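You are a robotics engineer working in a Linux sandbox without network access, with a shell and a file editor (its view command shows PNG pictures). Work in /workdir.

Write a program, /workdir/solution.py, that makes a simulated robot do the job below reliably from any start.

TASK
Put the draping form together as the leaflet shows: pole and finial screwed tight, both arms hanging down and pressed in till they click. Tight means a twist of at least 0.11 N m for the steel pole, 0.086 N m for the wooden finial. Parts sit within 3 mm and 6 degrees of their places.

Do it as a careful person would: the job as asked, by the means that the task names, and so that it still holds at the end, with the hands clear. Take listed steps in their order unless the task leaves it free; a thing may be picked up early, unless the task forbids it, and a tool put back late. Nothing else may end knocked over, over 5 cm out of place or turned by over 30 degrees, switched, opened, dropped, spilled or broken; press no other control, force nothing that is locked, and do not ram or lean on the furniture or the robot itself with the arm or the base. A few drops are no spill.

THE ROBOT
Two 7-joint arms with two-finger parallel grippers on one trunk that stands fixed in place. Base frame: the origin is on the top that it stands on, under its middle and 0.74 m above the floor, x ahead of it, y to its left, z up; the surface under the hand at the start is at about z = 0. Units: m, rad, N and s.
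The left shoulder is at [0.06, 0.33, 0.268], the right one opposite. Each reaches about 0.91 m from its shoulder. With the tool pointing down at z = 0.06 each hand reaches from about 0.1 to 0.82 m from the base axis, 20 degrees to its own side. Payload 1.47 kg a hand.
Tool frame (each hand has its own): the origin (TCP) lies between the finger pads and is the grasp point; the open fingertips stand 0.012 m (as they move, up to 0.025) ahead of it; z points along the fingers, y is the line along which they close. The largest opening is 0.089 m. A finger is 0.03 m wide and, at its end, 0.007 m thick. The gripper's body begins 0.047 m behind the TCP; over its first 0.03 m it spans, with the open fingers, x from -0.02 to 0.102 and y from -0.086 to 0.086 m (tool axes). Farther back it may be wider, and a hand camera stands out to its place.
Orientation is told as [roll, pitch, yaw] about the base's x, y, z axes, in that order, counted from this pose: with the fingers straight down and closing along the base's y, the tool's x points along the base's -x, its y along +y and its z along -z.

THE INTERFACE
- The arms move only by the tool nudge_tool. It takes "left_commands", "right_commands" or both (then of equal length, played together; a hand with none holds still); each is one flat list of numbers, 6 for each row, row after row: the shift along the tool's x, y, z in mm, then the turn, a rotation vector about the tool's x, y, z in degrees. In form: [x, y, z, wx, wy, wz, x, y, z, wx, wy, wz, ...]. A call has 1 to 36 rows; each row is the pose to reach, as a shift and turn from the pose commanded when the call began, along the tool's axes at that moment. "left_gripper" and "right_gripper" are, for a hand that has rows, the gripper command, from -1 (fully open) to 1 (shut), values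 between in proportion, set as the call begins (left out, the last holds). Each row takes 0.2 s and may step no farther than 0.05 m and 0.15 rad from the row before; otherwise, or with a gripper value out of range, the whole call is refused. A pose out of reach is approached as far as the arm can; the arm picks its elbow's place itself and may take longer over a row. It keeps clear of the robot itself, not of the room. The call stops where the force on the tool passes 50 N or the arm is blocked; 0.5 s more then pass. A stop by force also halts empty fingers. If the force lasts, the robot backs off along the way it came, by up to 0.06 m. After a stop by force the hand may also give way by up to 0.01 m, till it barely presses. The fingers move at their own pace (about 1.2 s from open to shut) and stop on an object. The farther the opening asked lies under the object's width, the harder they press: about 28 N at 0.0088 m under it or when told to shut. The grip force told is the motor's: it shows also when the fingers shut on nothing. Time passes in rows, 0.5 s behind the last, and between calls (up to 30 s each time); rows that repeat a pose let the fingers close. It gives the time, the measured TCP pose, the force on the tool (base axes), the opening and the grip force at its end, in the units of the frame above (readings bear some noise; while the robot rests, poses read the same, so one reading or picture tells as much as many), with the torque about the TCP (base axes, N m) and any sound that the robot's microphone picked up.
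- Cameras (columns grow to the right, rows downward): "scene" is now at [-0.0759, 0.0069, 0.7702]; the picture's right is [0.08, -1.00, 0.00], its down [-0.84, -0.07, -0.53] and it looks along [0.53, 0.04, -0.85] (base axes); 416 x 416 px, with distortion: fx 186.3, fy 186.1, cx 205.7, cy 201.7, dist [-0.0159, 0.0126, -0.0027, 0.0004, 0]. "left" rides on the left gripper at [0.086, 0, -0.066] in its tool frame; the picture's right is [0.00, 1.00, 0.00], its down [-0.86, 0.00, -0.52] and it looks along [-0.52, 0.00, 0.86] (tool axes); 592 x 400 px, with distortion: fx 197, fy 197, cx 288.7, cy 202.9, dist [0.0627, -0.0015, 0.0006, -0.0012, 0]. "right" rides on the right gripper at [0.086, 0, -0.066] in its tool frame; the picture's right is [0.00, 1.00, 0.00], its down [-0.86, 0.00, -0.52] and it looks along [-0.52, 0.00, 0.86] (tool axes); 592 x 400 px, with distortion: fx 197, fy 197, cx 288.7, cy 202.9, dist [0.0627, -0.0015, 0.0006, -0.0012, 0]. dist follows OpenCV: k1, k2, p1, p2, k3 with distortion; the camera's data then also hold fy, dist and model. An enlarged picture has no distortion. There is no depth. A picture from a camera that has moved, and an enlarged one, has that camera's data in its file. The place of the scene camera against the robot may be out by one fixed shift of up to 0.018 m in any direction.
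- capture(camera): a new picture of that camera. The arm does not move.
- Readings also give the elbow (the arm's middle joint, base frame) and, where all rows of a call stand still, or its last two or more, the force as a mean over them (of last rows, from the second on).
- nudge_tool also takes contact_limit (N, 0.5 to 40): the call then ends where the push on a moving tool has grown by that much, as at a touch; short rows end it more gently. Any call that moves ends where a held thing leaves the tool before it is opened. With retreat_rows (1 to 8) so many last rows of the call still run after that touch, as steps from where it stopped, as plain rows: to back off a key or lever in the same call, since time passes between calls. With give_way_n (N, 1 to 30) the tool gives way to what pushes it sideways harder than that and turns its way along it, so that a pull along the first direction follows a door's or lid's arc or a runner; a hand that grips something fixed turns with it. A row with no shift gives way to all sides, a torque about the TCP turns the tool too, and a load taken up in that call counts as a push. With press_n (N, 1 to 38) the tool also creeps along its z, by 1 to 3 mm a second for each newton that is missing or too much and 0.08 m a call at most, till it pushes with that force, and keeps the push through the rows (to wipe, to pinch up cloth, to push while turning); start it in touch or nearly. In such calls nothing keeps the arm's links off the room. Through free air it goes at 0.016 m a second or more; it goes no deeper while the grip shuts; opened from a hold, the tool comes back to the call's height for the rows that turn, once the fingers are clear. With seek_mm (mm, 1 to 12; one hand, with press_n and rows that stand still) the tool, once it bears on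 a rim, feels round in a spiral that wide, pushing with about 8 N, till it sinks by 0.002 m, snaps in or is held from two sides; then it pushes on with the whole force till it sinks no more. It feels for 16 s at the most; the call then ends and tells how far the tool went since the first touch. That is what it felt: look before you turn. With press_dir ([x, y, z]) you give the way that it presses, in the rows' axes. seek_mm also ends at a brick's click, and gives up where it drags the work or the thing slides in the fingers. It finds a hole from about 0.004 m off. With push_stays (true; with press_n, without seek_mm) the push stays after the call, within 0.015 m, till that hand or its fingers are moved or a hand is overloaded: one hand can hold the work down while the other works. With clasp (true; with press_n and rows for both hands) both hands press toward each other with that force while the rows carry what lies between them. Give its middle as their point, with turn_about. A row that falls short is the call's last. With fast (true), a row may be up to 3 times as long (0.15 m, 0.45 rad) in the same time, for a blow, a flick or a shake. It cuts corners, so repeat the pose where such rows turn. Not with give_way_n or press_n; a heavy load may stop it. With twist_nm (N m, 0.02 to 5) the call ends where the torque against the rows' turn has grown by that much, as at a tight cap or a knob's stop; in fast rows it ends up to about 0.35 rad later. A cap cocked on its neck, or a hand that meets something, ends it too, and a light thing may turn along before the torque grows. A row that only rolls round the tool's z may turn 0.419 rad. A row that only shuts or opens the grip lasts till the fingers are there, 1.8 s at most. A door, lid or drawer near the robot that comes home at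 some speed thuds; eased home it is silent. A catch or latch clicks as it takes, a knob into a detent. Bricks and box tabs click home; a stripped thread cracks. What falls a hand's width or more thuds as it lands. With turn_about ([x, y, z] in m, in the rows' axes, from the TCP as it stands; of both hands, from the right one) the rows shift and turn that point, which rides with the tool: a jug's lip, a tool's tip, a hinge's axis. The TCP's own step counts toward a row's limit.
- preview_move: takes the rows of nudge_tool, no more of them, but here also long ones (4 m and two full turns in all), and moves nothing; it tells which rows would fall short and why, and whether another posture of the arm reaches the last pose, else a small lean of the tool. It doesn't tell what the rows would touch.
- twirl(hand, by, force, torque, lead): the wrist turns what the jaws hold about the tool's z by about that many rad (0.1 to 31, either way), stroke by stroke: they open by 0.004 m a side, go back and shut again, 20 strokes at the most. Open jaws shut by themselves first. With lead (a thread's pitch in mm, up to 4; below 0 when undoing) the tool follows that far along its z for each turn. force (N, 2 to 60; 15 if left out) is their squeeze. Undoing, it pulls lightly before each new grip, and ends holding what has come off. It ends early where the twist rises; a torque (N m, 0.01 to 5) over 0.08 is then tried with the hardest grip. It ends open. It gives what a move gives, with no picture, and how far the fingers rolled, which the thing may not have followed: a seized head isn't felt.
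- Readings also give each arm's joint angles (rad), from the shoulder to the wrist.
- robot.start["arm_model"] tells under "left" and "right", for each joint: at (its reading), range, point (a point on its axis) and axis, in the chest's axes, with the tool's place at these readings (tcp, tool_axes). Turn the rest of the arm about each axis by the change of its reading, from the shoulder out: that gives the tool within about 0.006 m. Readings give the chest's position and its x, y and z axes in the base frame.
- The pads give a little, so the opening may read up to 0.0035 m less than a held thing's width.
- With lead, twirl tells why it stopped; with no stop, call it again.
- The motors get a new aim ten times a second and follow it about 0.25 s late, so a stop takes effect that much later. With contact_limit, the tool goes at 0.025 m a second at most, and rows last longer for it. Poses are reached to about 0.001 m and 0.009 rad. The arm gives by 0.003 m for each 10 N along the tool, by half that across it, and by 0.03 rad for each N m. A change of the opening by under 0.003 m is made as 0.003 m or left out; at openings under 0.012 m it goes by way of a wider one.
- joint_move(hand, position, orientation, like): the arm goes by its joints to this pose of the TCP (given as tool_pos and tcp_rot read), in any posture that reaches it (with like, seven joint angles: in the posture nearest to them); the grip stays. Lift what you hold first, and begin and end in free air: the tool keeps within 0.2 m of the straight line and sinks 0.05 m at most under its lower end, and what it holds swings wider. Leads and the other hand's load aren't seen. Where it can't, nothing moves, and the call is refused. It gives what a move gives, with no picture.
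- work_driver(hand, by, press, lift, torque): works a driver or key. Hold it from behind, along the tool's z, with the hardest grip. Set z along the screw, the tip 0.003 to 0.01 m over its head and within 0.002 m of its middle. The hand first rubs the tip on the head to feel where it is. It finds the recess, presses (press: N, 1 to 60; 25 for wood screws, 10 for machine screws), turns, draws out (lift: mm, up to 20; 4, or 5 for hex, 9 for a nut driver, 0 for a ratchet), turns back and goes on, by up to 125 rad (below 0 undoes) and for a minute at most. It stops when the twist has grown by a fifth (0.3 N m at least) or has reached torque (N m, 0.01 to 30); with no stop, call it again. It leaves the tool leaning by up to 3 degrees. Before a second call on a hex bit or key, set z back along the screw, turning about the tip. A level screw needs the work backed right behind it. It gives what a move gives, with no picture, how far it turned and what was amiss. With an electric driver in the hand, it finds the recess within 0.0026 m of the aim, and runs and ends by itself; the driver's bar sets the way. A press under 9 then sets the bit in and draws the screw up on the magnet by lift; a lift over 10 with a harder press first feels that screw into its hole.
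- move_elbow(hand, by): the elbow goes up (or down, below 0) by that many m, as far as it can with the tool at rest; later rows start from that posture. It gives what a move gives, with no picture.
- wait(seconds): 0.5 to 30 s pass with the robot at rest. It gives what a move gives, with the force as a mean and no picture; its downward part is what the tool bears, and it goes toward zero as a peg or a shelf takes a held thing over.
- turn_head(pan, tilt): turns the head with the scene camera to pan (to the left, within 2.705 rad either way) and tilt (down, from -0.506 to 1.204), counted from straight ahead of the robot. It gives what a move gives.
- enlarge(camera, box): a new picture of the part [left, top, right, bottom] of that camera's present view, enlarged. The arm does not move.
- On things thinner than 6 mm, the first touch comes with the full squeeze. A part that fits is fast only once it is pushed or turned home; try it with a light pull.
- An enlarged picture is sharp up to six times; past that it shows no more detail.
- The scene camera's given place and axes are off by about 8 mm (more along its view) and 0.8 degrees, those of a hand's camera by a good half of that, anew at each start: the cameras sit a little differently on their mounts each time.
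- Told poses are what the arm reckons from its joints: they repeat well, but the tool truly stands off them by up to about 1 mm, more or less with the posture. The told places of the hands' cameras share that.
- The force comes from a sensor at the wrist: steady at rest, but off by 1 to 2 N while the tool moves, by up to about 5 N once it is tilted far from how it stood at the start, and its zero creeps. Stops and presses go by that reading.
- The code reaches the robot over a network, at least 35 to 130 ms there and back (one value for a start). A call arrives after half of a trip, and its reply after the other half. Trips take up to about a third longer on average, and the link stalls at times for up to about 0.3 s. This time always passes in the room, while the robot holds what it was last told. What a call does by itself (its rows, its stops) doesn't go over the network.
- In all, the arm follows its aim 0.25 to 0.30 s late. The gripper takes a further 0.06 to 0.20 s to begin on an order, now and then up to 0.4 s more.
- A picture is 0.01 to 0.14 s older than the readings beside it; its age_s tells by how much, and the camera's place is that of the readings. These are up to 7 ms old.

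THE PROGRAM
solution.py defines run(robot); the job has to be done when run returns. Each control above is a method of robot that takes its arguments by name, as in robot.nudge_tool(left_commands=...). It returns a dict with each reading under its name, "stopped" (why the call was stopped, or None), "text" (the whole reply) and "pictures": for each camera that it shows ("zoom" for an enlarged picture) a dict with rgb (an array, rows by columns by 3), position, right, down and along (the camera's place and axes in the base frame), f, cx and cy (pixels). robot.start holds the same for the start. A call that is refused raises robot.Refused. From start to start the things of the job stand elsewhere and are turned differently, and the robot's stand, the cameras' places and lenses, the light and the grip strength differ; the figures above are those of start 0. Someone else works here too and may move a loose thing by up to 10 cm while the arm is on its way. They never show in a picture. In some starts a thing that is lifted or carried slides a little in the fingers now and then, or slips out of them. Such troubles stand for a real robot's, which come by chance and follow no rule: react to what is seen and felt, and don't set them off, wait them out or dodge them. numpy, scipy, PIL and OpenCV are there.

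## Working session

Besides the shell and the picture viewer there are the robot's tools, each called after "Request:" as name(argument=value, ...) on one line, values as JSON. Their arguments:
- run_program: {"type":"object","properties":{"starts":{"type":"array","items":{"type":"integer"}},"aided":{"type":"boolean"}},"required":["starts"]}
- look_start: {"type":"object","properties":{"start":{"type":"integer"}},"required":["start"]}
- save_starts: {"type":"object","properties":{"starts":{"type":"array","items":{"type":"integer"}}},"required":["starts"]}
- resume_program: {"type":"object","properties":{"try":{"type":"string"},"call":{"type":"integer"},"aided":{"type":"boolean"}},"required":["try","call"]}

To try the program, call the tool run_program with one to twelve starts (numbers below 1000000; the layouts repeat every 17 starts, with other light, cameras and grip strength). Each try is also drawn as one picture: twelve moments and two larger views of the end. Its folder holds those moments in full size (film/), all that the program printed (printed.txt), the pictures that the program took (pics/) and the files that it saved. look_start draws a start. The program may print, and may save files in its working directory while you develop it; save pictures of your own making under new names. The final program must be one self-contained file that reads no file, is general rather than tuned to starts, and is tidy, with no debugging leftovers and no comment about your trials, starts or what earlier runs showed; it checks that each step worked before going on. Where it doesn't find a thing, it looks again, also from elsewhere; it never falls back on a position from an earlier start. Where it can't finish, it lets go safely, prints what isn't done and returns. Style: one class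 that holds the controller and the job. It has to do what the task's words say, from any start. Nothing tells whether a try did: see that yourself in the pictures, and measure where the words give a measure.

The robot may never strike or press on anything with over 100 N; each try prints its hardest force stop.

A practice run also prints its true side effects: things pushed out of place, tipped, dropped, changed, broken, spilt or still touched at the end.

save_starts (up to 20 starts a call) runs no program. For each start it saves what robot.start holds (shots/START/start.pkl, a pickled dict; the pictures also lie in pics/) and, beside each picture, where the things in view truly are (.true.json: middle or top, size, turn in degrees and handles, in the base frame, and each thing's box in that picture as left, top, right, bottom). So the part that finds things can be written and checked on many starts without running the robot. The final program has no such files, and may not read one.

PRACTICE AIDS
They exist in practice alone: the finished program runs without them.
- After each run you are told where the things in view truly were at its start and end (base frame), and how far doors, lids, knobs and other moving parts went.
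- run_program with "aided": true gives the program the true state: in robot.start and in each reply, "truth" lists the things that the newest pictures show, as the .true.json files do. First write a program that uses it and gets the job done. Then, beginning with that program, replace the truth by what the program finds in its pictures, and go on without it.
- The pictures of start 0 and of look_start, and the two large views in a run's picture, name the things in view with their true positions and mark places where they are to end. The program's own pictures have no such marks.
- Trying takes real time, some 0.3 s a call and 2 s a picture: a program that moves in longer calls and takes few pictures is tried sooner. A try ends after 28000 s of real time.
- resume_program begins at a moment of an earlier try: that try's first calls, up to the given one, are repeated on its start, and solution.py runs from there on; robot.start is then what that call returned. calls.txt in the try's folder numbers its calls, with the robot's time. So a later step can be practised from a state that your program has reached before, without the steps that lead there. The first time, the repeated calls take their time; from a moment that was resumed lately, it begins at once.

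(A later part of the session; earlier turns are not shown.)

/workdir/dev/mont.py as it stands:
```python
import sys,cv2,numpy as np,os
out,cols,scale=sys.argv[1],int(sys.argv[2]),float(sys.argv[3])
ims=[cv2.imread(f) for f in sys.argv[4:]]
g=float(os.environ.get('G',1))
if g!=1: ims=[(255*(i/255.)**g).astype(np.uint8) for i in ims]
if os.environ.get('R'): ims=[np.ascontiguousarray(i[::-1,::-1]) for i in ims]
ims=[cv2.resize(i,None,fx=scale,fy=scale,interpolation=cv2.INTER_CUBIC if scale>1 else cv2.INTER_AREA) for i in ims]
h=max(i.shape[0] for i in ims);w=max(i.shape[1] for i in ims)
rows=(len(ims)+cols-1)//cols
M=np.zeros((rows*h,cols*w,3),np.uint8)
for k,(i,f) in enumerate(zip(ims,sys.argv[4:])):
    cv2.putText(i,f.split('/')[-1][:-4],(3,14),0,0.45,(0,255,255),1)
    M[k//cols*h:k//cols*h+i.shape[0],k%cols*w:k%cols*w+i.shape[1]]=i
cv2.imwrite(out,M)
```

```bash
cd /workdir; cat src/30_vision.py
```

```text
    # ---- Pictures ----

    def view_of(self, camera, picture):
        """A picture without distortion, with the camera's pose and the state of both hands."""
        fx, fy = picture['f'], picture.get('fy', picture['f'])
        lens = np.array([[fx, 0, picture['cx']], [0, fy, picture['cy']], [0, 0, 1]])
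        rgb = np.asarray(picture['rgb'])
        if picture.get('dist') is not None:
            rgb = cv2.undistort(rgb, lens, np.array(picture['dist'], float))
        return SimpleNamespace(
            camera=camera, rgb=rgb, lens=lens, told=frame(picture['position'], picture['along'], picture['down']),
            tools={hand: self.tool(hand) for hand in HANDS}, openings={hand: self.opening(hand) for hand in HANDS},
            balls=self.robot_balls(camera))

    def robot_balls(self, camera):
        """Centres and radii of the balls round as much of the robot as can block this camera's view."""
        balls = [self.standing_balls(hand, balls=HAND_BALLS[:0 if hand == camera else None]) for hand in HANDS]
        balls.append((np.array([(0, 0, .04), (.03, 0, .09), (-.01, 0, .14)]), np.array([.058, .045, .04])))
        return [np.concatenate(field) for field in zip(*balls)]

    def capture(self, camera):
        self.lenses[camera] = self.call('capture', camera=camera)['pictures'][camera]
        return self.view_of(camera, self.lenses[camera])

    def eye(self, view):
        return view.told @ self.mounts[view.camera]

    @staticmethod
    def pixels(lens, points):
        """Where points given in the camera's frame appear."""
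        return (points @ lens.T)[..., :2] / np.maximum(points[..., 2:], 1e-4)

    def zoom(self, camera, points, margin=0.008):
        """An enlarged picture that holds these points."""
        start = self.lenses[camera]
        told = (frame(start['position'], start['along'], start['down']) if camera == 'scene'
                else self.tool(camera) @ HAND_CAMERA)
        seen = place(inverse(told @ self.mounts[camera]), np.reshape(points, (-1, 3)))
        spots = start['f'] * seen[:, :2] / np.maximum(seen[:, 2:], 0.01) + (start['cx'], start['cy'])
        size = np.array(np.shape(start['rgb'])[1::-1])
        span = np.ptp(spots, axis=0) + 2 * margin * start['f'] / max(seen[:, 2].mean(), 0.05)
        half = size * np.clip((span / size).max(), 1 / 6, 0.9) / 2
        middle = np.clip((spots.min(axis=0) + spots.max(axis=0)) / 2, half, size - half)
        corners = np.rint(np.r_[middle - half, middle + half]).astype(int).tolist()
        return self.view_of(camera, self.call('enlarge', camera=camera, box=corners)['pictures']['zoom'])

    def panorama(self, camera, points, scale):
        """A picture that holds these points, enlarged by the scale and pieced together from as many tiles as that takes."""
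        whole = self.capture(camera)
        size = np.array(whole.rgb.shape[1::-1])
        spots = self.pixels(whole.lens, place(inverse(self.eye(whole)), points))
        low, high = np.clip([spots.min(axis=0), spots.max(axis=0)], 0, size).astype(int)
        lens = np.diag([scale, scale, 1.0]) @ (whole.lens - np.outer((*low, 0), Z))
        canvas = tuple(((high - low) * scale).astype(int).tolist())
        rgb = cv2.warpPerspective(whole.rgb, lens @ inverse(whole.lens), canvas)
        tile = (size / scale).astype(int)
        counts = np.ceil((high - low) / (tile - 3)).astype(int)
        for left in np.linspace(low[0], high[0] - tile[0], counts[0]):
            for top in np.linspace(low[1], high[1] - tile[1], counts[1]):
                corner = np.clip((left, top), 0, size - tile).astype(int)
                piece = self.view_of(camera, self.call(
                    'enlarge', camera=camera, box=np.r_[corner, corner + tile].tolist())['pictures']['zoom'])
                warp = lens @ whole.told[:3, :3].T @ piece.told[:3, :3] @ inverse(piece.lens)
                cv2.warpPerspective(piece.rgb, warp, canvas, rgb, borderMode=cv2.BORDER_TRANSPARENT)
        whole.rgb, whole.lens = rgb, lens
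        return whole

    # ---- Fitting shapes to pictures ----

    @staticmethod
    def hidden(points, triangles, slack=0.8 * MM):
        """Which points, given in the camera's frame, lie behind one of the triangles."""
        first, second, third = triangles.transpose(1, 0, 2)
        sides = np.stack([np.cross(first, second), np.cross(second, third), np.cross(third, first)])
        volume = (sides[0] * third).sum(axis=1)
        sides, volume = sides[:, volume < -1e-14], volume[volume < -1e-14]
        ranges = np.linalg.norm(points, axis=1, keepdims=True)
        shares = (points / ranges) @ sides.transpose(0, 2, 1)
        return ((shares.max(axis=0) < 0) & (shares.sum(axis=0) * (ranges - slack) < volume)).any(axis=1)

    def behind_robot(self, view, points):
        """Which points, given in the camera's frame, lie behind the robot's arms."""
        centres = place(inverse(self.eye(view)), view.balls[0])
        ranges = np.linalg.norm(points, axis=1, keepdims=True)
        along = (points / ranges) @ centres.T
        return (((centres ** 2).sum(axis=1) - along ** 2 < view.balls[1] ** 2) & (along > 0) & (along < ranges)).any(axis=1)

    def outline(self, view, skin, pose, screens=(), spacing=5):
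        """Points along the visible edges of a skin whose pose is given in the camera's frame.

        Gives the edge and the share along it for each point, and the edge's normal in the picture."""
        edges = skin.edges
        sight = place(inverse(pose), np.zeros(3)) - edges[:, :2].mean(axis=1)
        facing = np.einsum('eka,ea->ek', edges[:, 2:], unit(sight))
        ends = place(pose, edges[:, :2])
        chosen = np.flatnonzero(((facing[:, 0] * facing[:, 1] < 0) | (skin.sharp & (facing.min(axis=1) > 0.12)))
                                & (ends[:, :, 2].min(axis=1) > 0.02))
        spots = self.pixels(view.lens, ends[chosen])
        lengths = np.minimum(np.linalg.norm(spots[:, 1] - spots[:, 0], axis=1), 2000)
        marks = np.arange(spacing / 2, lengths.sum(), spacing)
        index = np.searchsorted(np.cumsum(lengths), marks)
        edge, share = chosen[index], 1 - (np.cumsum(lengths)[index] - marks) / lengths[index]
        normals = unit(spots[index, 1] - spots[index, 0])[:, ::-1] * (1, -1)
        points = ends[edge, 0] + share[:, None] * (ends[edge, 1] - ends[edge, 0])
        at = self.pixels(view.lens, points)
        keep = np.flatnonzero(((at > 4) & (at < np.array(view.rgb.shape[1::-1]) - 5)).all(axis=1))
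        keep = keep[~self.hidden(points[keep], np.concatenate([place(pose, skin.triangles), *screens]))
                    & ~self.behind_robot(view, points[keep])]
        return edge[keep], share[keep], normals[keep]

    @staticmethod
    def slopes(view, blur):
        """The picture's colour gradients at one scale."""
        cache = view.__dict__.setdefault('slopes', {})
        if blur not in cache:
            smooth = cv2.GaussianBlur(np.sqrt(view.rgb.astype(np.float32)), (0, 0), blur)
            cache[blur] = [cv2.Sobel(smooth, cv2.CV_32F, 1 - axis, axis, scale=blur / 8) for axis in range(2)]
        return cache[blur]

    def contrast(self, view, spots, normals, blur):
        """How sharply the colour changes along the normals at these places (points by tries by 2)."""
        spots = spots.astype(np.float32)
        across, down = (cv2.remap(slope, spots[..., 0], spots[..., 1], cv2.INTER_LINEAR) for slope in self.slopes(view, blur))
        return np.linalg.norm(across * normals[:, None, :1] + down * normals[:, None, 1:], axis=2)

    def find_edges(self, view, spots, normals, reach):
        """For each place, the way along its normal to the best edge within reach, and that edge's weight."""
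        steps = np.arange(-reach - 1, reach + 1.1, 0.5)
        strength = self.contrast(view, spots[:, None] + steps[:, None] * normals[:, None], normals,
                                 1.0 if reach < 8 else 1.6)
        left, middle, right = strength[:, :-2], strength[:, 1:-1], strength[:, 2:]
        merit = np.sqrt(middle) * ((middle >= left) & (middle > right)) * np.exp(-(steps[1:-1] / reach) ** 2)
        pick = np.arange(len(spots)), merit.argmax(axis=1)
        offset = 0.25 * (right - left)[pick] / np.maximum((2 * middle - left - right)[pick], 1e-6)
        weight = np.clip((middle[pick] - 0.05) / 0.15, 0, 1) * (merit[pick] > 0)
        return steps[1:-1][pick[1]] + np.clip(offset, -0.25, 0.25), weight

    def screens(self, view, without=()):
        """Triangles, in the camera's frame, of both grippers and of all known things but those named."""
        inward = inverse(self.eye(view))
        loads = {load[0]: view.tools[hand] @ load[1] for hand, load in self.held.items() if load}
        triangles = [place(inward @ pose, self.kind(name).skin.triangles)
                     for name, pose in {**self.things, **loads}.items() if pose is not None and name not in without]
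        for hand in HANDS:
            half, tip = view.openings[hand] / 2 / MM, fingertip_reach(view.openings[hand]) / MM
            skins = [slab((-23, -52, -160), (23, 52, -46))] + [
                slab(low, high, turn(Z * angle)) for angle in (0, np.pi) for low, high in (
                    ((-16.5, half - 1, tip - 45), (16.5, half + 8.5, tip + 1.2)),
                    ((-16.5, half, tip - 45), (16.5, half + 16, tip - 8)),
                    ((-15, half * 0.4, -60), (15, half + 30, tip - 40)))]
            triangles.append(place(inward @ view.tools[hand], joined(*skins).triangles))
        return triangles

    def guess(self, name, pose, spread, hand=None, pivot=None):
        """A thing to be fitted. Its pose is in the base frame, or in the tool frame of the hand that holds it.

        The spread tells how far it may be off: along the pivot's axes in mm, and about them in degrees."""
        kind = self.kind(name)
        return SimpleNamespace(names=[name], skin=kind.skin, pose=pose, hand=hand, score=0.0, worst=0.0, count=0,
                               spread=np.array(spread) * np.repeat((MM, DEG), 3),
                               pivot=shift(place(pose, kind.middle)) if pivot is None else pivot)

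    def joint_guess(self, things, spread):
        """Several things, given with their poses, to be fitted as one; the guess has the pose of the first."""
        name, pose = next(iter(things.items()))
        guess = self.guess(name, pose, spread)
        guess.names = list(things)
        guess.skin = joined(*[moved(self.kind(name).skin, inverse(pose) @ things[name]) for name in things])
        return guess

    def fit(self, views, guesses, reaches=(14, 8, 4, 2.5), camera=None):
        """Moves the guesses, and the named camera on its mount, until their outlines lie on the pictures' edges.

        Each guess gets its new pose and, as its score, the share of its outline that has an edge under it;
        worst is that share in the picture that agrees least."""
        spread = np.concatenate([guess.spread for guess in guesses]
                                + [np.repeat((5 * MM, 0.6 * DEG), 3) * (camera is not None)])
        free = np.flatnonzero(spread > 0)
        state = np.zeros(len(free))
        screens = [self.screens(view, [name for guess in guesses for name in guess.names]) for view in views]

        def unpack(state):
            full = np.zeros(len(spread))
            full[free] = state * spread[free]
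            moves = [shift(move[:3]) @ turn(move[3:]) for move in full.reshape(-1, 6)]
            poses = [guess.pivot @ move @ inverse(guess.pivot) @ guess.pose for guess, move in zip(guesses, moves)]
            inward = [inverse(self.eye(view) @ moves[-1] if view.camera == camera else self.eye(view)) for view in views]
            return poses, moves[-1], [[eye @ (view.tools[guess.hand] @ pose if guess.hand else pose)
                                       for guess, pose in zip(guesses, poses)] for view, eye in zip(views, inward)]

        def misses(state):
            seen = unpack(state)[2]
            return np.concatenate([(self.pixels(views[v].lens, place(seen[v][g], points)) * normals).sum(axis=1) - goal
                                   for v, g, points, normals, goal in marks])

        for reach in reaches:
            marks, weights = [], []
            for v, (view, poses) in enumerate(zip(views, unpack(state)[2])):
                bodies = [place(pose, guess.skin.triangles) for guess, pose in zip(guesses, poses)]
                for g, guess in enumerate(guesses):
                    edge, share, normals = self.outline(view, guess.skin, poses[g], bodies[:g] + bodies[g + 1:] + screens[v])
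                    if len(edge):
                        ends = guess.skin.edges[edge]
                        points = ends[:, 0] + share[:, None] * (ends[:, 1] - ends[:, 0])
                        spots = self.pixels(view.lens, place(poses[g], points))
                        offset, weight = self.find_edges(view, spots, normals, reach)
                        marks.append((v, g, points, normals, (spots * normals).sum(axis=1) + offset))
                        weights.append(weight)
            if not marks:
                return
            weights = np.concatenate(weights)
            for _ in range(4):
                miss = misses(state)
                jacobian = np.array([misses(state + 1e-3 * step) - miss for step in np.eye(len(free))]).T / 1e-3
                trust = 0.2 * weights / (1 + (miss / (0.3 * reach)) ** 2) ** 2
                state -= np.linalg.solve(jacobian.T @ (trust[:, None] * jacobian) + np.eye(len(free)),
                                         jacobian.T @ (trust * miss) + state)
        hits = np.split(weights * (np.abs(misses(state)) < 1.5), np.cumsum([len(mark[2]) for mark in marks])[:-1])
        poses, mount, _ = unpack(state)
        for g, guess in enumerate(guesses):
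            own = [part for part, mark in zip(hits, marks) if mark[1] == g]
            guess.pose, guess.count = poses[g], sum(map(len, own))
            guess.score = sum(map(np.sum, own)) / max(guess.count, 1)
            guess.worst = min([part.mean() for part in own if len(part) > 20], default=guess.score)
        if camera is not None:
            self.mounts[camera] = self.mounts[camera] @ mount

    def best_fit(self, views, guesses, reaches=(20, 14, 8, 4, 2.5)):
        """Fits rival guesses one by one and gives the one that the most edges speak for."""
        for guess in guesses:
            self.fit(views, [guess], reaches)
        return max(guesses, key=lambda guess: guess.count * (guess.score - 0.35))

    def polish(self, views, guess):
        """Fits a guess closely. An arm looks much the same on whichever side it lies, and the torso from the back
        much as from the front, so all of these are tried."""
        turns = [turn(Z * angle) for angle in (0, np.pi)[:1 + (guess.names[0] == 'torso')]]
        if guess.names[0].startswith('arm'):
            roll = bearing((guess.pose @ LIMB)[2, :2] * (-1, 1))
            turns = [LIMB @ turn(Z * (side * DEG - roll)) @ inverse(LIMB) for side in (-90, -40, -25, 25, 40, 90)]
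        return self.best_fit(views, [SimpleNamespace(**{**vars(guess), 'pose': guess.pose @ change}) for change in turns],
                             (30, 20, 14, 8, 4, 2.5))

    # ---- Looking ----

    @staticmethod
    def lookouts(target, distances, elevations, azimuths, rolls=(0, np.pi)):
        """Tool poses from which the hand's camera faces the target."""
        poses = []
        for distance in distances:
            for elevation in elevations:
                for azimuth in azimuths:
                    along = heading(azimuth) * np.cos(elevation) - Z * np.sin(elevation)
                    camera = frame(target - distance * along, along, heading(azimuth) * np.sin(elevation) + Z * np.cos(elevation))
                    poses += [camera @ turn(Z * roll) @ inverse(HAND_CAMERA) for roll in rolls]
        return np.array(poses)

    def obstruction(self, hand, tools, target, radius, ignoring=()):
        """For each tool pose, how much stands between the hand's camera and a ball round the target."""
        eyes = (tools @ HAND_CAMERA)[:, :3, 3]
        shares = np.linspace(0.05, 0.97, 20)
        points = eyes[:, None] + shares[:, None] * (target - eyes)[:, None]
        scenery = self.scenery()
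        clear = self.distances(points, scenery)[:, :, ~np.isin(scenery.names, ('table', 'unseen', *ignoring))].min(axis=2)
        balls = self.hand_balls(self.opening(OTHER[hand]))[0]
        centres, radii, _ = self.arm_balls(OTHER[hand], self.joints(OTHER[hand])[None], balls)
        clear = np.minimum(clear, (self.gaps(points, centres[0]) - radii).min(axis=2))
        return np.where(clear.min(axis=1) > 0, np.maximum(1 - clear / (radius * shares), 0).sum(axis=1), np.inf)

    def move_camera(self, hand, target, radius, lookouts, ignoring, penalties=0):
        """Takes the hand's camera to the best of the lookouts; tells whether any was within reach."""
        penalties = penalties + 8 * self.obstruction(hand, lookouts, target, min(radius / 2, 0.03), ignoring)
        lookouts, penalties = lookouts[np.isfinite(penalties)], penalties[np.isfinite(penalties)]
        if not len(lookouts) or self.go_to_best(hand, lookouts[:, None], [self.situation(hand)], penalties) is None:
            return False
        self.rest(hand)
        return True

    def look_at(self, hand, target, radius, *choices):
        """The hand's picture of a target from the best of some lookouts, or None."""
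        return self.zoom(hand, target, radius) if self.move_camera(hand, target, radius, *choices) else None

    def look_from_near(self, target, size, margin, ignoring, across=None, elevations=(45, 60, 75)):
        """A free hand's picture of a target, or None; with across, from about a quarter turn round from that view."""
        lookouts = self.lookouts(target, (size + 0.17, size + 0.25, size + 0.36), np.array(elevations) * DEG, AROUND)
        eyes = lookouts @ HAND_CAMERA
        penalties = 8 * np.linalg.norm(eyes[:, :3, 3] - target, axis=1)
        if across is not None:
            penalties += 8 * (eyes[:, :3, 2] @ across.told[:3, 2]) ** 2
        for hand in sorted(HANDS, key=lambda hand: np.linalg.norm(self.arms[hand].points[0] - target)):
            if self.held[hand] is None:
                self.park(OTHER[hand])
                view = self.look_at(hand, target, size + margin, lookouts, ignoring, penalties)
                if view is not None:
                    return view
        return None

    def calibrate(self, hand):
        """Finds how the hand's camera really sits on its mount, from pictures of the foot all round."""
        self.park(OTHER[hand])
        target, views = place(self.things['foot'], (0, 0, .02)), []
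        for distance, elevation, azimuth in ((.24, 65, 0), (.24, 65, 90), (.24, 65, 180), (.24, 65, 270),
                                             (.19, 30, 300), (.19, 30, 60), (.15, 50, 180)):
            lookouts = self.lookouts(target, [distance], [elevation * DEG, (elevation + 12) * DEG],
                                     (azimuth + np.arange(-40, 41, 10)) * DEG, rolls=[0])
            views.append(self.look_at(hand, target, .08, lookouts, ['foot']))
        views = [view for view in views if view is not None]
        self.mounts[hand] = np.eye(4)
        foot = self.guess('foot', self.things['foot'], (8, 8, .2, 0, 0, 0))
        self.fit(views, [foot], (40, 30, 20, 14, 8, 4, 2.5), camera=hand)
        self.note('calibrated', hand, len(views), foot.score, foot.pose[:3, 3], self.mounts[hand][:3, 3] / MM, rotation_vector(self.mounts[hand]) / DEG)
        if foot.score < 0.6 or len(views) < 3:
            self.mounts[hand] = np.eye(4)
            raise Setback(f'the {hand} camera could not be checked against the foot')
        self.things['foot'] = foot.pose
```

```bash
cd /workdir; cat /tmp/t.py; cat dev/tools.py; cat dev/sh.sh; cat dev/devbase.py; cat dev/e8.py
```

```text
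exec(open('/workdir/dev/tools.py').read())
import glob,re
for run in sorted(glob.glob('/workdir/runs/02[78]_*')):
    r=run[14:]; R=sorted(int(f[-8:-4]) for f in glob.glob(run+'/rec_*.pkl'))
    for l in open(run+'/log.txt'):
        m=re.match(r'\[\d+ #(\d+) c\d+\] inspected (arm \d|torso) .*\] (\S+) (\[.*\]) (\[.*\])',l)
        if not m: continue
        n=int(m[1]); k=R.index(n); j,v=rec(r,n); v0=rec(r,R[k-1])[1]; name=m[2]
        if j.things[name] is None: continue
        G=[]; j.best_fit=lambda views,guesses,reaches,bf=j.best_fit: (G.extend(guesses),bf(views,guesses,reaches))[1]
        g=j.loose_guess(name,j.things[name]); j.fit([v0,v],[g],(30,20,14,8,4,2.5)); g=j.polish([v0,v],g)
        roll=lambda g: round(bearing((g.pose@LIMB)[2,:2]*(-1,1))/DEG) if name!='torso' else round(bearing(g.pose[:3,0])/DEG)
        print(r,n,name,'old',m[3],m[5],'new',roll(g),'%.2f'%g.worst,[(roll(q),round(q.count*(q.score-.35))) for q in G])
import sys,pickle,json,time
sys.path.insert(0,'/workdir/dev')
exec(open('/workdir/dev/job.py').read()); exec(open('/workdir/dev/devbase.py').read())
def offline(s=9):
    st=pickle.load(open(f'/workdir/shots/{s%17}/start.pkl','rb')); st['truth']=json.load(open(f'/workdir/shots/{s%17}/pics/000_scene.true.json'))['things']
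    return Dev(SimpleNamespace(start=st))
Dev.saving=False
def sheet(ims,cols,out='/workdir/dev/a.png',sc=1):
    h=max(i.shape[0] for i in ims);w=max(i.shape[1] for i in ims)
    M=np.zeros(((len(ims)+cols-1)//cols*h,cols*w,3),np.uint8)
    for k,i in enumerate(ims): M[k//cols*h:k//cols*h+i.shape[0],k%cols*w:k%cols*w+i.shape[1]]=i
    cv2.imwrite(out,cv2.resize(M,None,fx=sc,fy=sc,interpolation=cv2.INTER_AREA) if sc!=1 else M)
def section(j,view,T,r0,r1,z0,z1,k,grid=5,label='',side=None):
    """picture laid on the plane through the z axis of T that faces the camera; mm, k px per mm"""
    eye=j.eye(view); c=place(inverse(T),eye[:3,3]); x=unit(np.cross(Z,c)) if side is None else side
    rs=np.arange(r0,r1,1/k); zs=np.arange(z1,z0,-1/k)
    pts=(rs[None,:,None]*x+zs[:,None,None]*Z)*MM
    uv=j.pixels(view.lens,place(inverse(eye)@T,pts)).astype('f')
    im=cv2.remap(bright(view.rgb),uv[...,0],uv[...,1],cv2.INTER_CUBIC); ov=im.copy()
    for r in np.arange(np.ceil(r0/grid)*grid,r1,grid):
        cv2.line(ov,(int((r-r0)*k),0),(int((r-r0)*k),9999),(0,255,255),1)
        if r%(2*grid)==0: cv2.putText(im,'%d'%r,(int((r-r0)*k)-6,len(zs)-3),0,.35,(0,0,255),1)
    for z in np.arange(np.ceil(z0/grid)*grid,z1,grid):
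        cv2.line(ov,(0,int((z1-z)*k)),(9999,int((z1-z)*k)),(0,255,255),1)
        if z%(2*grid)==0: cv2.putText(im,'%d'%z,(0,int((z1-z)*k)+3),0,.35,(0,0,255),1)
    im=cv2.addWeighted(im,.8,ov,.2,0); cv2.putText(im,label+' el%.0f'%(90-angle_between(c-Z*(z0+z1)/2*MM,Z)/DEG),(25,12),0,.4,(255,255,255),1)
    return im

def rec(run,call):
    import glob
    w,st=pickle.load(open('/workdir/runs/%s/rec_%04d.pkl'%(run,call),'rb'))
    j=Dev.__new__(Dev); vars(j).update(st); j.saving=False; j.random=np.random.default_rng(0); j.overviews={}; j.hints={h:j.joints(h) for h in HANDS}; j.aims={h:j.tool(h) for h in HANDS}
    w=dict(w); w['rgb']=cv2.imdecode(w.pop('jpg'),1)
    return j,SimpleNamespace(**w)
def calls(run,pat):
    import re
    return [int(m.group(1)) for l in open('/workdir/runs/%s/log.txt'%run) if (m:=re.match(r'\[\d+ #(\d+) c\d+\] '+pat,l))]
def sheet(ims,cols,out='/tmp/a.png',scale=1):
    ims=[cv2.resize(i,None,fx=scale,fy=scale,interpolation=cv2.INTER_AREA) for i in ims]
    h=max(i.shape[0] for i in ims);w=max(i.shape[1] for i in ims)
    M=np.zeros(((len(ims)+cols-1)//cols*h,cols*w,3),np.uint8)
    for k,i in enumerate(ims): M[k//cols*h:k//cols*h+i.shape[0],k%cols*w:k%cols*w+i.shape[1]]=i
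    cv2.imwrite(out,M)
f() { awk -v a=$2 -v b=$3 '{n=substr($2,2)+0; if (n>=a && n<=b) print}' /workdir/runs/$1/log.txt | grep -v "  best\|MARK\|  option\|squeeze\|relax" | sed 's/^\[[0-9]* //; s/ c[0-9]*\]//' | cut -c1-150; }
m() { d=/workdir/runs/$1; c=$2; s=$3; shift 3; fs=(); for p in "$@"; do fs+=($d/fit_$p*); done; python3 /workdir/dev/mont.py /tmp/a.png $c $s "${fs[@]}"; }
import pickle, time, base64, zlib, traceback
np.set_printoptions(precision=4, suppress=True, linewidth=160)
NAMES={'cast iron foot':'foot','ring pincushion':'ring','skirt cage':'cage','linen torso':'torso','neck plate':'plate','steel pole':'pole','wooden finial':'finial','padded arm':'arm','draping form leaflet':'leaflet','peg block':'block'}
LYING_ARM = frame((-.005, -.0764, .0237), (-.499, -.019, .866), (.867, 0, .499))
def bright(rgb): return np.ascontiguousarray((255*(rgb[:,:,::-1]/255.)**.7).astype(np.uint8))
def draw(j,view,guesses,label='',sc=1):
    im=bright(view.rgb)
    if sc!=1: im=cv2.resize(im,None,fx=sc,fy=sc,interpolation=cv2.INTER_CUBIC)
    P=[inverse(j.eye(view))@(view.tools[g.hand]@g.pose if g.hand else g.pose) for g in guesses]
    B=[place(p,g.skin.triangles) for p,g in zip(P,guesses)]
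    for k,(g,p) in enumerate(zip(guesses,P)):
        e,s,n=j.outline(view,g.skin,p,B[:k]+B[k+1:]+j.screens(view,[n for q in guesses for n in q.names]))
        E=g.skin.edges[e]; uv=j.pixels(view.lens,place(p,E[:,0]+s[:,None]*(E[:,1]-E[:,0])))
        for u in (uv+.5)*sc-.5: cv2.circle(im,tuple(np.rint(u*16).astype(int)),10,[(0,0,255),(0,255,0),(255,0,255)][k%3],-1,cv2.LINE_AA,4)
    cv2.putText(im,label,(3,14),0,.45,(0,255,255),1)
    return im
def fmt(x):
    if isinstance(x,np.ndarray): return '['+' '.join('%.4g'%v for v in np.round(x,4).ravel() if 1)+']' if np.abs(x).max()<1.0 else '['+' '.join('%.2f'%v for v in x.ravel())+']'
    if isinstance(x,(float,np.floating)): return '%.4g'%x
    return str(x)
class Dev(DrapingFormJob):
    calls=0; fits=0; saving=True; quiet=False
    def note(self,*w):
        line='[%.0f #%d c%.0f] '%(self.now['time_s'],self.calls,time.process_time())+' '.join(fmt(x) for x in w)
        if self.saving: open('log.txt','a').write(line+'\n')
        if not self.quiet: print(line)
    def call(self,control,**a):
        r=super().call(control,**a); self.calls+=1
        if self.saving: open('replies.txt','a').write('#%d %s %s\n%s\n'%(self.calls,control,{k:v for k,v in a.items() if 'commands' not in k},r['text']))
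        return r
    def fit(self,views,guesses,*a,**k):
        super().fit(views,guesses,*a,**k)
        if self.saving and not self.searching:
            self.fits+=1
            for i,v in enumerate(views):
                cv2.imwrite('fit_%04d_%03d_%d.jpg'%(self.calls,self.fits,i),draw(self,v,guesses,'#%d '%self.calls+' '.join('%s %.2f'%(g.names[0],g.score) for g in guesses)))
    searching=False
    def best_fit(self,views,guesses,*a,**k):
        s,self.searching=self.searching,True
        try: g=super().best_fit(views,guesses,*a,**k)
        finally: self.searching=s
        if self.saving and not s:
            self.fits+=1; cv2.imwrite('fit_%04d_%03d_b.jpg'%(self.calls,self.fits),draw(self,views[0],[g],'#%d best %s %.2f'%(self.calls,g.names[0],g.score)))
        return g
    def record(self,v):
        if self.saving:
            w={k:x for k,x in vars(v).items() if k not in('rgb','tints','slopes')}; w['jpg']=cv2.imencode('.jpg',v.rgb,[cv2.IMWRITE_JPEG_QUALITY,96,cv2.IMWRITE_JPEG_SAMPLING_FACTOR,cv2.IMWRITE_JPEG_SAMPLING_FACTOR_444])[1]
            pickle.dump((w,{k:x for k,x in vars(self).items() if k in('things','mounts','held','now','form','table','walls','arms','lost')}),open('rec_%04d.pkl'%self.calls,'wb'))
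        return v
    def zoom(self,*a,**k): return self.record(super().zoom(*a,**k))
    def panorama(self,*a,**k): return self.record(super().panorama(*a,**k))
    def search(self,view,name,*a,**k):
        self.searching=True
        try: G=super().search(view,name,*a,**k)
        finally: self.searching=False
        if self.saving:
            self.fits+=1; cv2.imwrite('fit_%04d_%03d_s.jpg'%(self.calls,self.fits),draw(self,view,G[:1],'#%d search %s '%(self.calls,name)+' '.join('%.2f'%g.merit for g in G[:4])))
        return G
    def confirmed(self,view,name):
        self.searching=True
        try: return super().confirmed(view,name)
        finally: self.searching=False
    def mark(self,tag):
        self.note('MARK',tag)
        if self.saving: pickle.dump({k:v for k,v in vars(self).items() if k not in('robot','overviews')},open('state_%s.pkl'%tag,'wb'))
    @classmethod
    def restore(cls,robot,blob):
        j=cls.__new__(cls); vars(j).update(pickle.loads(zlib.decompress(base64.b64decode(blob)))); j.robot=robot; j.overviews={}
        j.now.update({k:v for k,v in robot.start.items() if k!='pictures'}); return j
    def load_truth(self):
        k=0
        for t in self.now['truth']:
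            n=NAMES[t['name']]
            if n=='arm': k+=1; n='arm %d'%k
            z=t['foot_top_z'][0] if n=='pole' else t['centre'][2] if n=='finial' else 0
            self.things[n]=shift(t['centre'][0],t['centre'][1],z)@turn(Z*t['yaw']*DEG)@(LYING_ARM if n[:3]=='arm' else np.eye(4))
        L=self.things['leaflet']
        self.walls=[box((-2,.13,0),(2,1,2),L),box((.9,-2,0),(2,2,2),L)]
    def from_truth(self,name):
        self.capture('scene')
        t=[t for t in self.now['truth'] if NAMES[t['name']]==name][0]
        self.things[name]=shift(t['centre'][0],t['centre'][1],0)@turn(Z*t['yaw']*DEG)
        if name=='finial':
            c=np.array(t['centre']); h='left' if c[1]>self.things['foot'][1,3] else 'right'; self.park(OTHER[h])
            vs=[self.look_at(h,c,.035,self.lookouts(c,[.2],[60*DEG,75*DEG],AROUND),[name])]; G=[]; s=self.saving; self.saving=False
            for a in AROUND[::2]:
                T=self.resting(name,turn(Z*a)@turn(Y*t['tilt']*DEG),c); G.append(self.guess(name,T,(4,4,.5,3,3,15),pivot=shift(c))); self.fit(vs,G[-1:],(30,20,14,8,4,2.5))
            self.saving=s; g=max(G,key=lambda g:g.score); self.note('finial',g.score,g.pose[:3,2]); self.things[name]=g.pose
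def run(robot):
    j=Dev(robot); j.quiet=True
    try: j.work()
    except Exception: j.note(traceback.format_exc()); print(traceback.format_exc()[-900:]); j.mark('crash')
```

```bash
cd /workdir; cat src/60_job.py
```

```text
    # ---- The stack ----

    def grips(self, name):
        return self.arm_grips(name) if name.startswith('arm') else GRIPS[name]

    def awkward(self, name):
        """Whether a part could hardly be taken as it lies, once all before it are put together."""
        if name == 'finial' and self.things[name][2, 2] < 0.96:
            return True
        later = {**dict.fromkeys(ORDER[:ORDER.index(name)]), 'outline': self.things['foot']}
        return not any(cost < 5 for cost, _, _ in self.pick_options(name, self.grips(name), things=later)[:1])

    def make_room(self):
        """While the form is still low, stands the finial up and moves the parts that would later be out of reach."""
        for name in ('finial', 'plate', 'arm 1', 'arm 2'):
            if self.holder(name):
                self.put_down(self.holder(name), self.any_rest(name))
            if self.things[name] is not None and self.awkward(name):
                self.inspect(name)
                if name == 'finial':
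                    self.stand_up(name)
                if (name.startswith('arm') or self.things[name][2, 2] > 0.96) and self.awkward(name):
                    self.bring_near(name)

    def bring_near(self, name):
        self.relocate(name, self.grips(name), [shift(-self.things[name][:3, 3]) @ self.things[name]])

    def any_rest(self, name):
        """All attitudes in which a load may be set down."""
        rests = list(self.kind(name).rests)
        if name.startswith('arm'):
            return [turn(X * angle) @ rests[0] for angle in AROUND[::2]]
        return rests + [inverse(rest) for rest in rests[1:]] if name in TIPPING else rests[:1]

    def fetch(self, name):
        """Takes a part of the stack, unless a hand has it already, and carries it over its seat; gives the hand."""
        hand = self.holder(name)
        if hand is not None and self.load_pose(hand)[2, 2] < 0.9:
            self.put_down(hand, self.any_rest(name))
            hand = None
        if hand is None:
            self.inspect(name)
            if not self.stand_up(name):
                raise Setback(f'the {name} could not be stood up')
            choice = self.choose_grip(name, GRIPS[name], lambda hand, hold, **changes: self.seat_plan(
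                hand, name, hold, AROUND[::2], **changes))
            if choice is None:
                self.bring_near(name)
                raise Setback(f'the {name} was out of reach')
            hand, grip = choice
            self.take(hand, name, grip)
            self.mark(name + '_taken')
        if self.approach(hand, *self.seat_plan(hand, name, self.held[hand][1])) is None:
            raise Setback(f'the {name} cannot be brought to its seat')
        self.rest(hand)
        self.look_at_load(hand)
        return hand

    def thread_on(self, hand, play):
        """Lines the load up with its seat and lowers it; it has to come within this play of the seat."""
        name = self.held[hand][0]
        entry = SEATS[name][2]
        for height in (self.gap(hand), entry + 0.008):
            self.hover(hand, height)
            tip = place(self.seat(name), entry * Z + self.mouth(hand))
            base = place(self.things['torso'], PARTS['torso'].points) if 'torso' in self.form else self.form_points()
            self.line_up(hand, [self.zoom(hand, base), self.zoom(hand, [tip, self.load_pose(hand)[:3, 3]], 0.03)])
        self.hover(hand, entry + 0.004)
        if name == 'ring':
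            self.feel_down(hand, POLE_SHOULDER + 0.008, 0.002)
            self.line_up(hand, [self.zoom(hand, self.form_points())])
            self.hover(hand, POLE_SHOULDER + 0.004)
        self.feel_down(hand, -0.002, play + 0.002)

    def settle(self, name):
        """Counts a part as being on its seat."""
        self.things[name] = frame(self.seat(name)[:3, 3], self.seat(name)[:3, 2], self.things[name][:3, 1])
        self.form.append(name)

    def stack(self, name):
        hand = self.fetch(name)
        self.thread_on(hand, 0.003)
        self.let_go(hand, SEATS[name][2] + 0.03 if name in ('ring', 'cage') else 0.07)
        self.settle(name)

    def true_up(self, hand):
        """Catches the thread of a load that sits askew in the fingers, and takes it anew along its axis."""
        name, hold = self.held[hand]
        if angle_between(hold[:3, 2], -Z) < 2 * DEG and abs(hold[0, 3]) < 0.002:
            return
        axis = shift(self.load_pose(hand)[:3, 3])
        for _ in range(4):
            self.glide(hand, axis @ turn(-Z * 0.2) @ inverse(axis) @ self.aims[hand])
        pose = frame(self.load_pose(hand)[:3, 3], Z, self.tool(hand)[:3, 1])
        grasp = pose @ GRIPS[name][0].tools[0]
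        self.set_opening(hand, GRIPS[name][0].width + PLAY)
        self.glide(hand, grasp, step=0.005, rest=1)
        self.steer(hand, (0, 0, 0), grasp[:3, 3])
        self.held[hand] = name, inverse(self.tool(hand)) @ pose
        self.note('trued up', angle_between(hold[:3, 2], -Z) / DEG, hold[:3, 3] / MM)

    def twirl(self, hand, pitch):
        """Turns what is between the fingers along its thread, backward if the pitch is below zero.

        Gives how far along the thread that was, and whether it ended early."""
        reply = self.call('twirl', hand=hand, by=31 * np.sign(pitch), force=60, torque=0.07 if pitch > 0 else 0.4, lead=pitch)
        self.aims[hand] = self.tool(hand)
        self.note('twirl', reply['stopped'], reply['fingers rolled'], self.gap(hand) / MM if self.held[hand] else None)
        return abs(reply['fingers rolled'] * pitch) * MM / (2 * np.pi), bool(reply['stopped'])

    def screw_down(self, hand, pitch):
        """Turns the load down its thread till it is snug, and lets go of it; if it jams early, it is taken off again."""
        name, way = self.held[hand][0], 0
        self.true_up(hand)
        for _ in range(6):
            advance, snug = self.twirl(hand, pitch)
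            way += advance
            if snug and (way > 0.8 * THREADS[name] or self.gap(hand) < 0.0025):
                self.things[name], self.held[hand] = self.load_pose(hand), None
                return self.settle(name)
            if snug and advance < 0.1 * MM:
                break
        for _ in range(4):
            if self.twirl(hand, -pitch)[1]:
                break
        self.set_opening(hand, 0)
        raise Setback(f'the {name} did not take its thread')

    def screw_pole(self):
        if 'pole' not in self.form:
            hand = self.fetch('pole')
            self.thread_on(hand, 0.007)
            self.screw_down(hand, 1.25)
            self.set_opening(hand, 0.032)
            self.slide(hand, 0.07 * Z, rest=1)
            self.look_at_form(hand)

    def tighten_pole(self):
        """Takes the pole by its collar and swings the hand round it till the twist is well over what is asked."""
        axis = shift(self.things['pole'][:3, 3])
        swings = [axis @ turn(-Z * angle) @ inverse(axis) for angle in (0, 0.3, 0.6)]
        grasps = np.concatenate([self.things['pole'] @ grip.tools for grip in GRIPS['collar']])
        away = [unit(grasp[:3, 2] * (-1, -1, 0)) * 0.05 + 0.04 * Z for grasp in grasps]
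        tracks = [[shift(back) @ grasp, shift(back / 3) @ grasp] + [swing @ grasp for swing in swings]
                  + [swings[-1] @ shift(back) @ grasp] for grasp, back in zip(grasps, away)]

        def situations(hand, **changes):
            return [self.situation(hand, .047, **changes)] + [self.situation(hand, .047, touching=self.form, **changes)] * 5

        hand = min(HANDS, key=lambda hand: self.rate(hand, tracks, situations(hand, other=None))[1].min())
        self.set_opening(hand, 0.047)
        index = self.approach(hand, tracks, situations(hand))
        if index is None:
            raise Setback('the collar of the pole is out of reach')
        self.glide(hand, tracks[index][1], rest=1)
        before = self.things['foot']
        self.look_at_form(hand)
        axis = shift(self.things['pole'][:3, 3])
        grasp = self.things['foot'] @ inverse(before) @ grasps[index]
        self.glide(hand, grasp, step=0.005, rest=1, contact_limit=6)
        self.steer(hand, (0, 0, 0), grasp[:3, 3])
        twists, unloaded = [0.0, 0.0], self.twist_about(hand, axis[:3, 3])
        self.set_opening(hand, 0)
        while len(twists) < 17 and min(twists[-2:]) < 0.15:
            self.glide(hand, axis @ turn(-Z * 0.04) @ inverse(axis) @ self.aims[hand], rest=1)
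            twists.append(self.twist_about(hand, axis[:3, 3]) - unloaded)
        self.note('collar', index, np.array(twists), self.force(hand))
        self.set_opening(hand, 0.047)
        self.slide(hand, unit(self.tool(hand)[:3, 2] * (-1, -1, 0)) * 0.05 + 0.04 * Z)
        if sorted(twists)[-2] < 0.135:
            raise Setback('the pole did not get tight')

    def twist_about(self, hand, point):
        """The torque on the tool about an upright axis through a point."""
        return (self.now[hand + '_torque'] + np.cross(self.tool(hand)[:3, 3] - point, self.force(hand)))[2]

    def hold_plan(self, hand, grips, **changes):
        """Tracks that bring the fingers straight on to the torso, and their situations."""
        torso = changes.get('things', self.things)['torso']
        tools = np.concatenate([torso @ grip.tools for grip in grips])
        opening = (grips[0].width + PLAY) * (grips[0].width > 0)
        close = self.situation(hand, opening, None, self.form, **changes)
        return (np.array([[tool @ shift(0, 0, -back) for back in (0.075, 0.035, 0)] for tool in tools]),
                [self.situation(hand, opening, None, **changes), close, close])

    @staticmethod
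    def penalties(grips):
        return np.concatenate([np.full(len(grip.tools), grip.penalty) for grip in grips])

    def spun(self, angle):
        """Where the torso and all that it carries would be after a spin about the pole."""
        change = self.things['torso'] @ turn(Z * angle) @ inverse(self.things['torso'])
        return {name: change @ self.things[name] for name in self.form[self.form.index('torso'):]}

    def upper_guess(self, spread, angle=0.0):
        """The torso and all that it carries, as one thing to be fitted; it rocks and spins on the tip of the pole."""
        upper = self.joint_guess(self.spun(angle), spread)
        upper.pivot = shift(place(upper.pose, SEATS['torso'][2] * Z))
        return upper

    def move_upper(self, torso):
        change = torso @ inverse(self.things['torso'])
        self.things.update({name: change @ pose for name, pose in self.spun(0).items()})

    def look_at_torso(self, hand):
        """Finds how the torso stands and how far it has spun on the pole."""
        view = self.zoom(hand, place(self.things['torso'], PARTS['torso'].points), 0.015)
        upper = self.best_fit([view], [self.upper_guess((1.5, 1.5, .5, 1.2, 1.2, 6), angle * DEG)
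                                       for angle in sorted(range(-84, 90, 12), key=abs)], (30, 20, 14, 8, 4, 2.5))
        self.note('upper', upper.score, upper.count, (upper.pose - self.things['torso'])[:3, 3] / MM, rotation_vector(upper.pose @ inverse(self.things['torso'])) / DEG)
        if upper.score < 0.35:
            raise Setback('the torso is not where it was')
        self.move_upper(upper.pose)

    def hold_torso(self, hand):
        """Takes the torso by the neck, with the jaws closing along the line of the shoulders."""
        grips = GRIPS['neck']
        self.set_opening(hand, grips[0].width + PLAY)
        tracks, situations = self.hold_plan(hand, grips)
        index = self.go_to_best(hand, tracks, situations, self.penalties(grips))
        if index is None:
            raise Setback('the torso cannot be held')
        grasp = inverse(self.things['torso']) @ tracks[index][-1]
        self.glide(hand, tracks[index][0], rest=1)
        self.look_at_torso(hand)
        goal = self.things['torso'] @ grasp
        if angle_between(goal[:3, 1], tracks[index][-1][:3, 1]) > 15 * DEG:
            raise Setback('the torso has spun')
        self.glide(hand, goal @ shift(0, 0, -0.04))
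        reply = self.glide(hand, goal, step=0.005, rest=1, contact_limit=4)
        self.steer(hand, (0, 0, 0), goal[:3, 3])
        before = self.force(hand)
        self.set_opening(hand, 0)
        self.note('holding', index, reply['stopped'], self.opening(hand), self.force(hand) - before)

    def bar_shoulder(self, hand, drop):
        """Puts the shut fingers in the way of the torso's shoulder, so that it cannot spin on the pole
        when the other hand, having come down by the drop, turns the finial."""
        self.set_opening(hand, 0)
        tracks, situations = self.hold_plan(hand, GRIPS['stop'], other=self.swept_balls(OTHER[hand], drop))
        index = self.go_to_best(hand, tracks, situations)
        if index is None:
            raise Setback('the torso cannot be kept from spinning')
        self.glide(hand, tracks[index][1])
        reply = self.glide(hand, tracks[index][2], step=0.005, contact_limit=3)
        self.note('bar', index, reply['stopped'])

    def release_torso(self, hand):
        self.set_opening(hand, self.opening(hand) + PLAY)
        self.glide(hand, self.aims[hand] @ shift(0, 0, -0.075))

    def swept_balls(self, hand, drop):
        """The balls of an arm whose hand spins about its axis, this far below where it is."""
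        balls = self.hand_balls(0.036)[0]
        balls = np.vstack([np.c_[place(shift(0, 0, drop) @ turn(Z * angle), balls[:, :3]), balls[:, 3]] for angle in AROUND[::2]])
        return self.standing_balls(hand, balls=balls)

    def reach_finial(self, angle):
        """Puts the open fingers of a hand round the finial on the torso, with room to turn by an angle; gives the hand."""
        tools = self.things['finial'] @ GRIPS['finial'][0].tools
        tracks = np.array([[shift(0, 0, .05) @ tool] + [tool @ turn(-Z * angle * share) for share in np.linspace(0, 1, 6)]
                           + [shift(0, 0, .05) @ tool @ turn(-Z * angle)] for tool in tools])

        def situations(hand, **changes):
            close = self.situation(hand, .049, None, self.form, **changes)
            return [self.situation(hand, .049, None, **changes)] + [close] * 7

        hand = min((hand for hand in HANDS if self.held[hand] is None),
                   key=lambda hand: self.rate(hand, tracks, situations(hand, other=None))[1].min())
        self.set_opening(hand, .049)
        index = self.approach(hand, tracks, situations(hand))
        if index is None:
            raise Setback('the finial is out of reach')
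        before = self.things['finial']
        self.glide(hand, tracks[index][0], rest=1)
        self.look_at_torso(hand)
        grasp = shift((self.things['finial'] - before)[:3, 3]) @ tracks[index][1]
        self.glide(hand, grasp, step=0.005, rest=1, contact_limit=4)
        self.steer(hand, (0, 0, 0), grasp[:3, 3])
        return hand

    def leave_finial(self, hand):
        self.set_opening(hand, 0.049)
        self.slide(hand, 0.05 * Z, rest=1)
        self.look_at_torso(hand)

    def screw_finial(self):
        if 'finial' in self.form:
            hand = self.reach_finial(-1.0)
            self.bar_shoulder(OTHER[hand], 0)
            self.twirl(hand, 1.0)
        else:
            hand = self.fetch('finial')
            self.bar_shoulder(OTHER[hand], self.gap(hand))
            self.look_at_load(hand)
            self.thread_on(hand, 0.007)
            self.mark('finial_on')
            self.screw_down(hand, 1.0)
        twist = self.tighten_finial(hand)
        self.leave_finial(hand)
        self.back_off(OTHER[hand])
        if twist < 0.115:
            raise Setback('the finial did not get tight')

    def tighten_finial(self, hand):
        """Turns the snug finial on in small steps till the twist is well over what is asked; gives the twist."""
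        self.glide(hand, self.aims[hand] @ turn(-Z * 0.9), rest=1)
        twists, unloaded = [0.0, 0.0], self.now[hand + '_torque'][2]
        self.set_opening(hand, 0)
        while len(twists) < 24 and min(twists[-2:]) < 0.135:
            self.glide(hand, self.aims[hand] @ turn(Z * 0.04), rest=1)
            twists.append(self.now[hand + '_torque'][2] - unloaded)
        self.note('finial twists', np.array(twists))
        return sorted(twists)[-2]
```

```bash
cd /workdir; time python3 /tmp/t.py 2>&1 | grep -v torso | cut -c1-200
```

```text
027_start54 655 arm 1 old 0.5344 [0.1284 -0.5626 0.8167] new 27 0.80 [(-115, 103), (-62, 107), (-46, 112), (17, 106), (27, 119), (72, 116)]
027_start54 788 arm 2 old 0.7564 [0.0639 -0.5085 0.8587] new 29 0.77 [(-85, 109), (-48, 102), (-30, 112), (27, 121), (29, 123), (94, 114)]
027_start56 640 arm 1 old 0.7886 [0.0305 -0.4825 0.8754] new 31 0.86 [(-82, 104), (-49, 109), (-45, 111), (29, 138), (31, 140), (86, 110)]
027_start56 738 arm 2 old 0.4596 [-0.3169 0.6126 0.7241] new 110 0.91 [(-78, 103), (-32, 86), (-24, 67), (30, 101), (54, 125), (110, 139)]
027_start63 184 arm 1 old 0.705 [0.2078 0.5806 0.7872] new 31 0.66 [(-92, 76), (-41, 70), (-25, 86), (31, 109), (32, 105), (105, 101)]
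027_start63 426 arm 1 old 0.7439 [-0.1477 -0.5377 0.8301] new 25 0.72 [(-101, 94), (-46, 93), (-46, 94), (25, 104), (31, 101), (92, 89)]
027_start63 656 arm 1 old 0.5894 [0.266 0.7122 0.6496] new 31 0.79 [(-59, 119), (-40, 89), (-36, 50), (31, 141), (31, 88), (115, 126)]
027_start63 759 arm 2 old 0.5242 [0.0677 0.5649 0.8224] new 110 0.76 [(-66, 110), (-36, 78), (-17, 74), (30, 93), (32, 94), (110, 116)]
027_start68 516 arm 1 old 0.6703 [0.4734 -0.3265 0.8181] new 34 0.64 [(-108, 77), (-46, 60), (-43, 73), (19, 80), (34, 90), (91, 63)]
027_start68 628 arm 2 old 0.7483 [-0.5088 0.5219 0.6847] new 29 0.70 [(-78, 53), (-50, 93), (-45, 91), (27, 105), (29, 116), (87, 82)]
028_start70 532 arm 1 old 0.737 [0.3298 -0.4366 0.837] new 33 0.69 [(-87, 88), (-42, 84), (-39, 72), (33, 116), (35, 91), (102, 101)]
028_start70 630 arm 1 old 0.8577 [0.1858 0.524 0.8312] new 31 0.81 [(-94, 100), (-46, 97), (-37, 99), (29, 115), (31, 120), (95, 109)]
028_start70 691 arm 1 old 0.8377 [-0.4795 0.2396 0.8442] new 33 0.72 [(-97, 93), (-43, 66), (-25, 76), (11, 96), (33, 99), (80, 81)]
028_start70 793 arm 2 old 0.7528 [0.205 -0.4958 0.8439] new 31 0.77 [(-104, 95), (-49, 81), (-44, 89), (17, 106), (31, 121), (78, 91)]
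028_start77 489 arm 1 old 0.5723 [0.3155 -0.4427 0.8393] new 32 0.64 [(-101, 70), (-51, 70), (-44, 72), (24, 69), (32, 85), (84, 65)]
028_start77 635 arm 2 old 0.494 [-0.2819 0.5372 -0.7949] new 34 0.39 [(-73, 80), (-38, 61), (-11, 71), (34, 86), (36, 56), (96, 78)]
028_start77 671 arm 2 old 0.8341 [0.2884 -0.3284 0.8994] new 37 0.72 [(-71, 98), (-30, 86), (-9, 108), (37, 110), (56, 100), (104, 99)]
028_start77 692 arm 2 old 0.8447 [0.2026 -0.2204 0.9541] new 101 0.70 [(-102, 55), (-45, 63), (-41, 55), (27, 81), (42, 81), (101, 97)]
028_start77 713 arm 2 old 0.7672 [0.3365 -0.4014 0.8519] new 33 0.81 [(-91, 95), (-45, 100), (-44, 99), (30, 114), (33, 118), (91, 94)]
028_start77 821 arm 2 old 0.9216 [0.36 0.3241 0.8749] new 31 0.88 [(-88, 106), (-47, 114), (-44, 112), (30, 136), (31, 138), (107, 121)]
028_start77 835 arm 2 old 0.876 [0.0141 0.1219 -0.9924] new 27 0.83 [(-101, 104), (-46, 105), (-42, 104), (27, 120), (31, 115), (89, 110)]
028_start77 856 arm 2 old 0.8507 [0.404 0.3522 0.8442] new 34 0.85 [(-87, 113), (-51, 105), (-35, 111), (32, 123), (34, 128), (91, 115)]
028_start78 525 arm 1 old 0.8175 [-0.1686 -0.4553 0.8742] new 25 0.82 [(-104, 109), (-50, 98), (-21, 104), (25, 116), (30, 114), (92, 105)]
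028_start78 666 arm 2 old 0.7646 [0.0823 -0.1514 -0.985] new -118 0.78 [(-118, 122), (-62, 115), (-49, 112), (6, 115), (19, 119), (68, 117)]
028_start78 703 arm 2 old 0.681 [0.0009 -0.4405 0.8978] new 34 0.82 [(-106, 106), (-53, 97), (-47, 97), (27, 100), (34, 112), (84, 98)]
real	0m19.541s
user	0m37.508s
sys	0m0.273s
```

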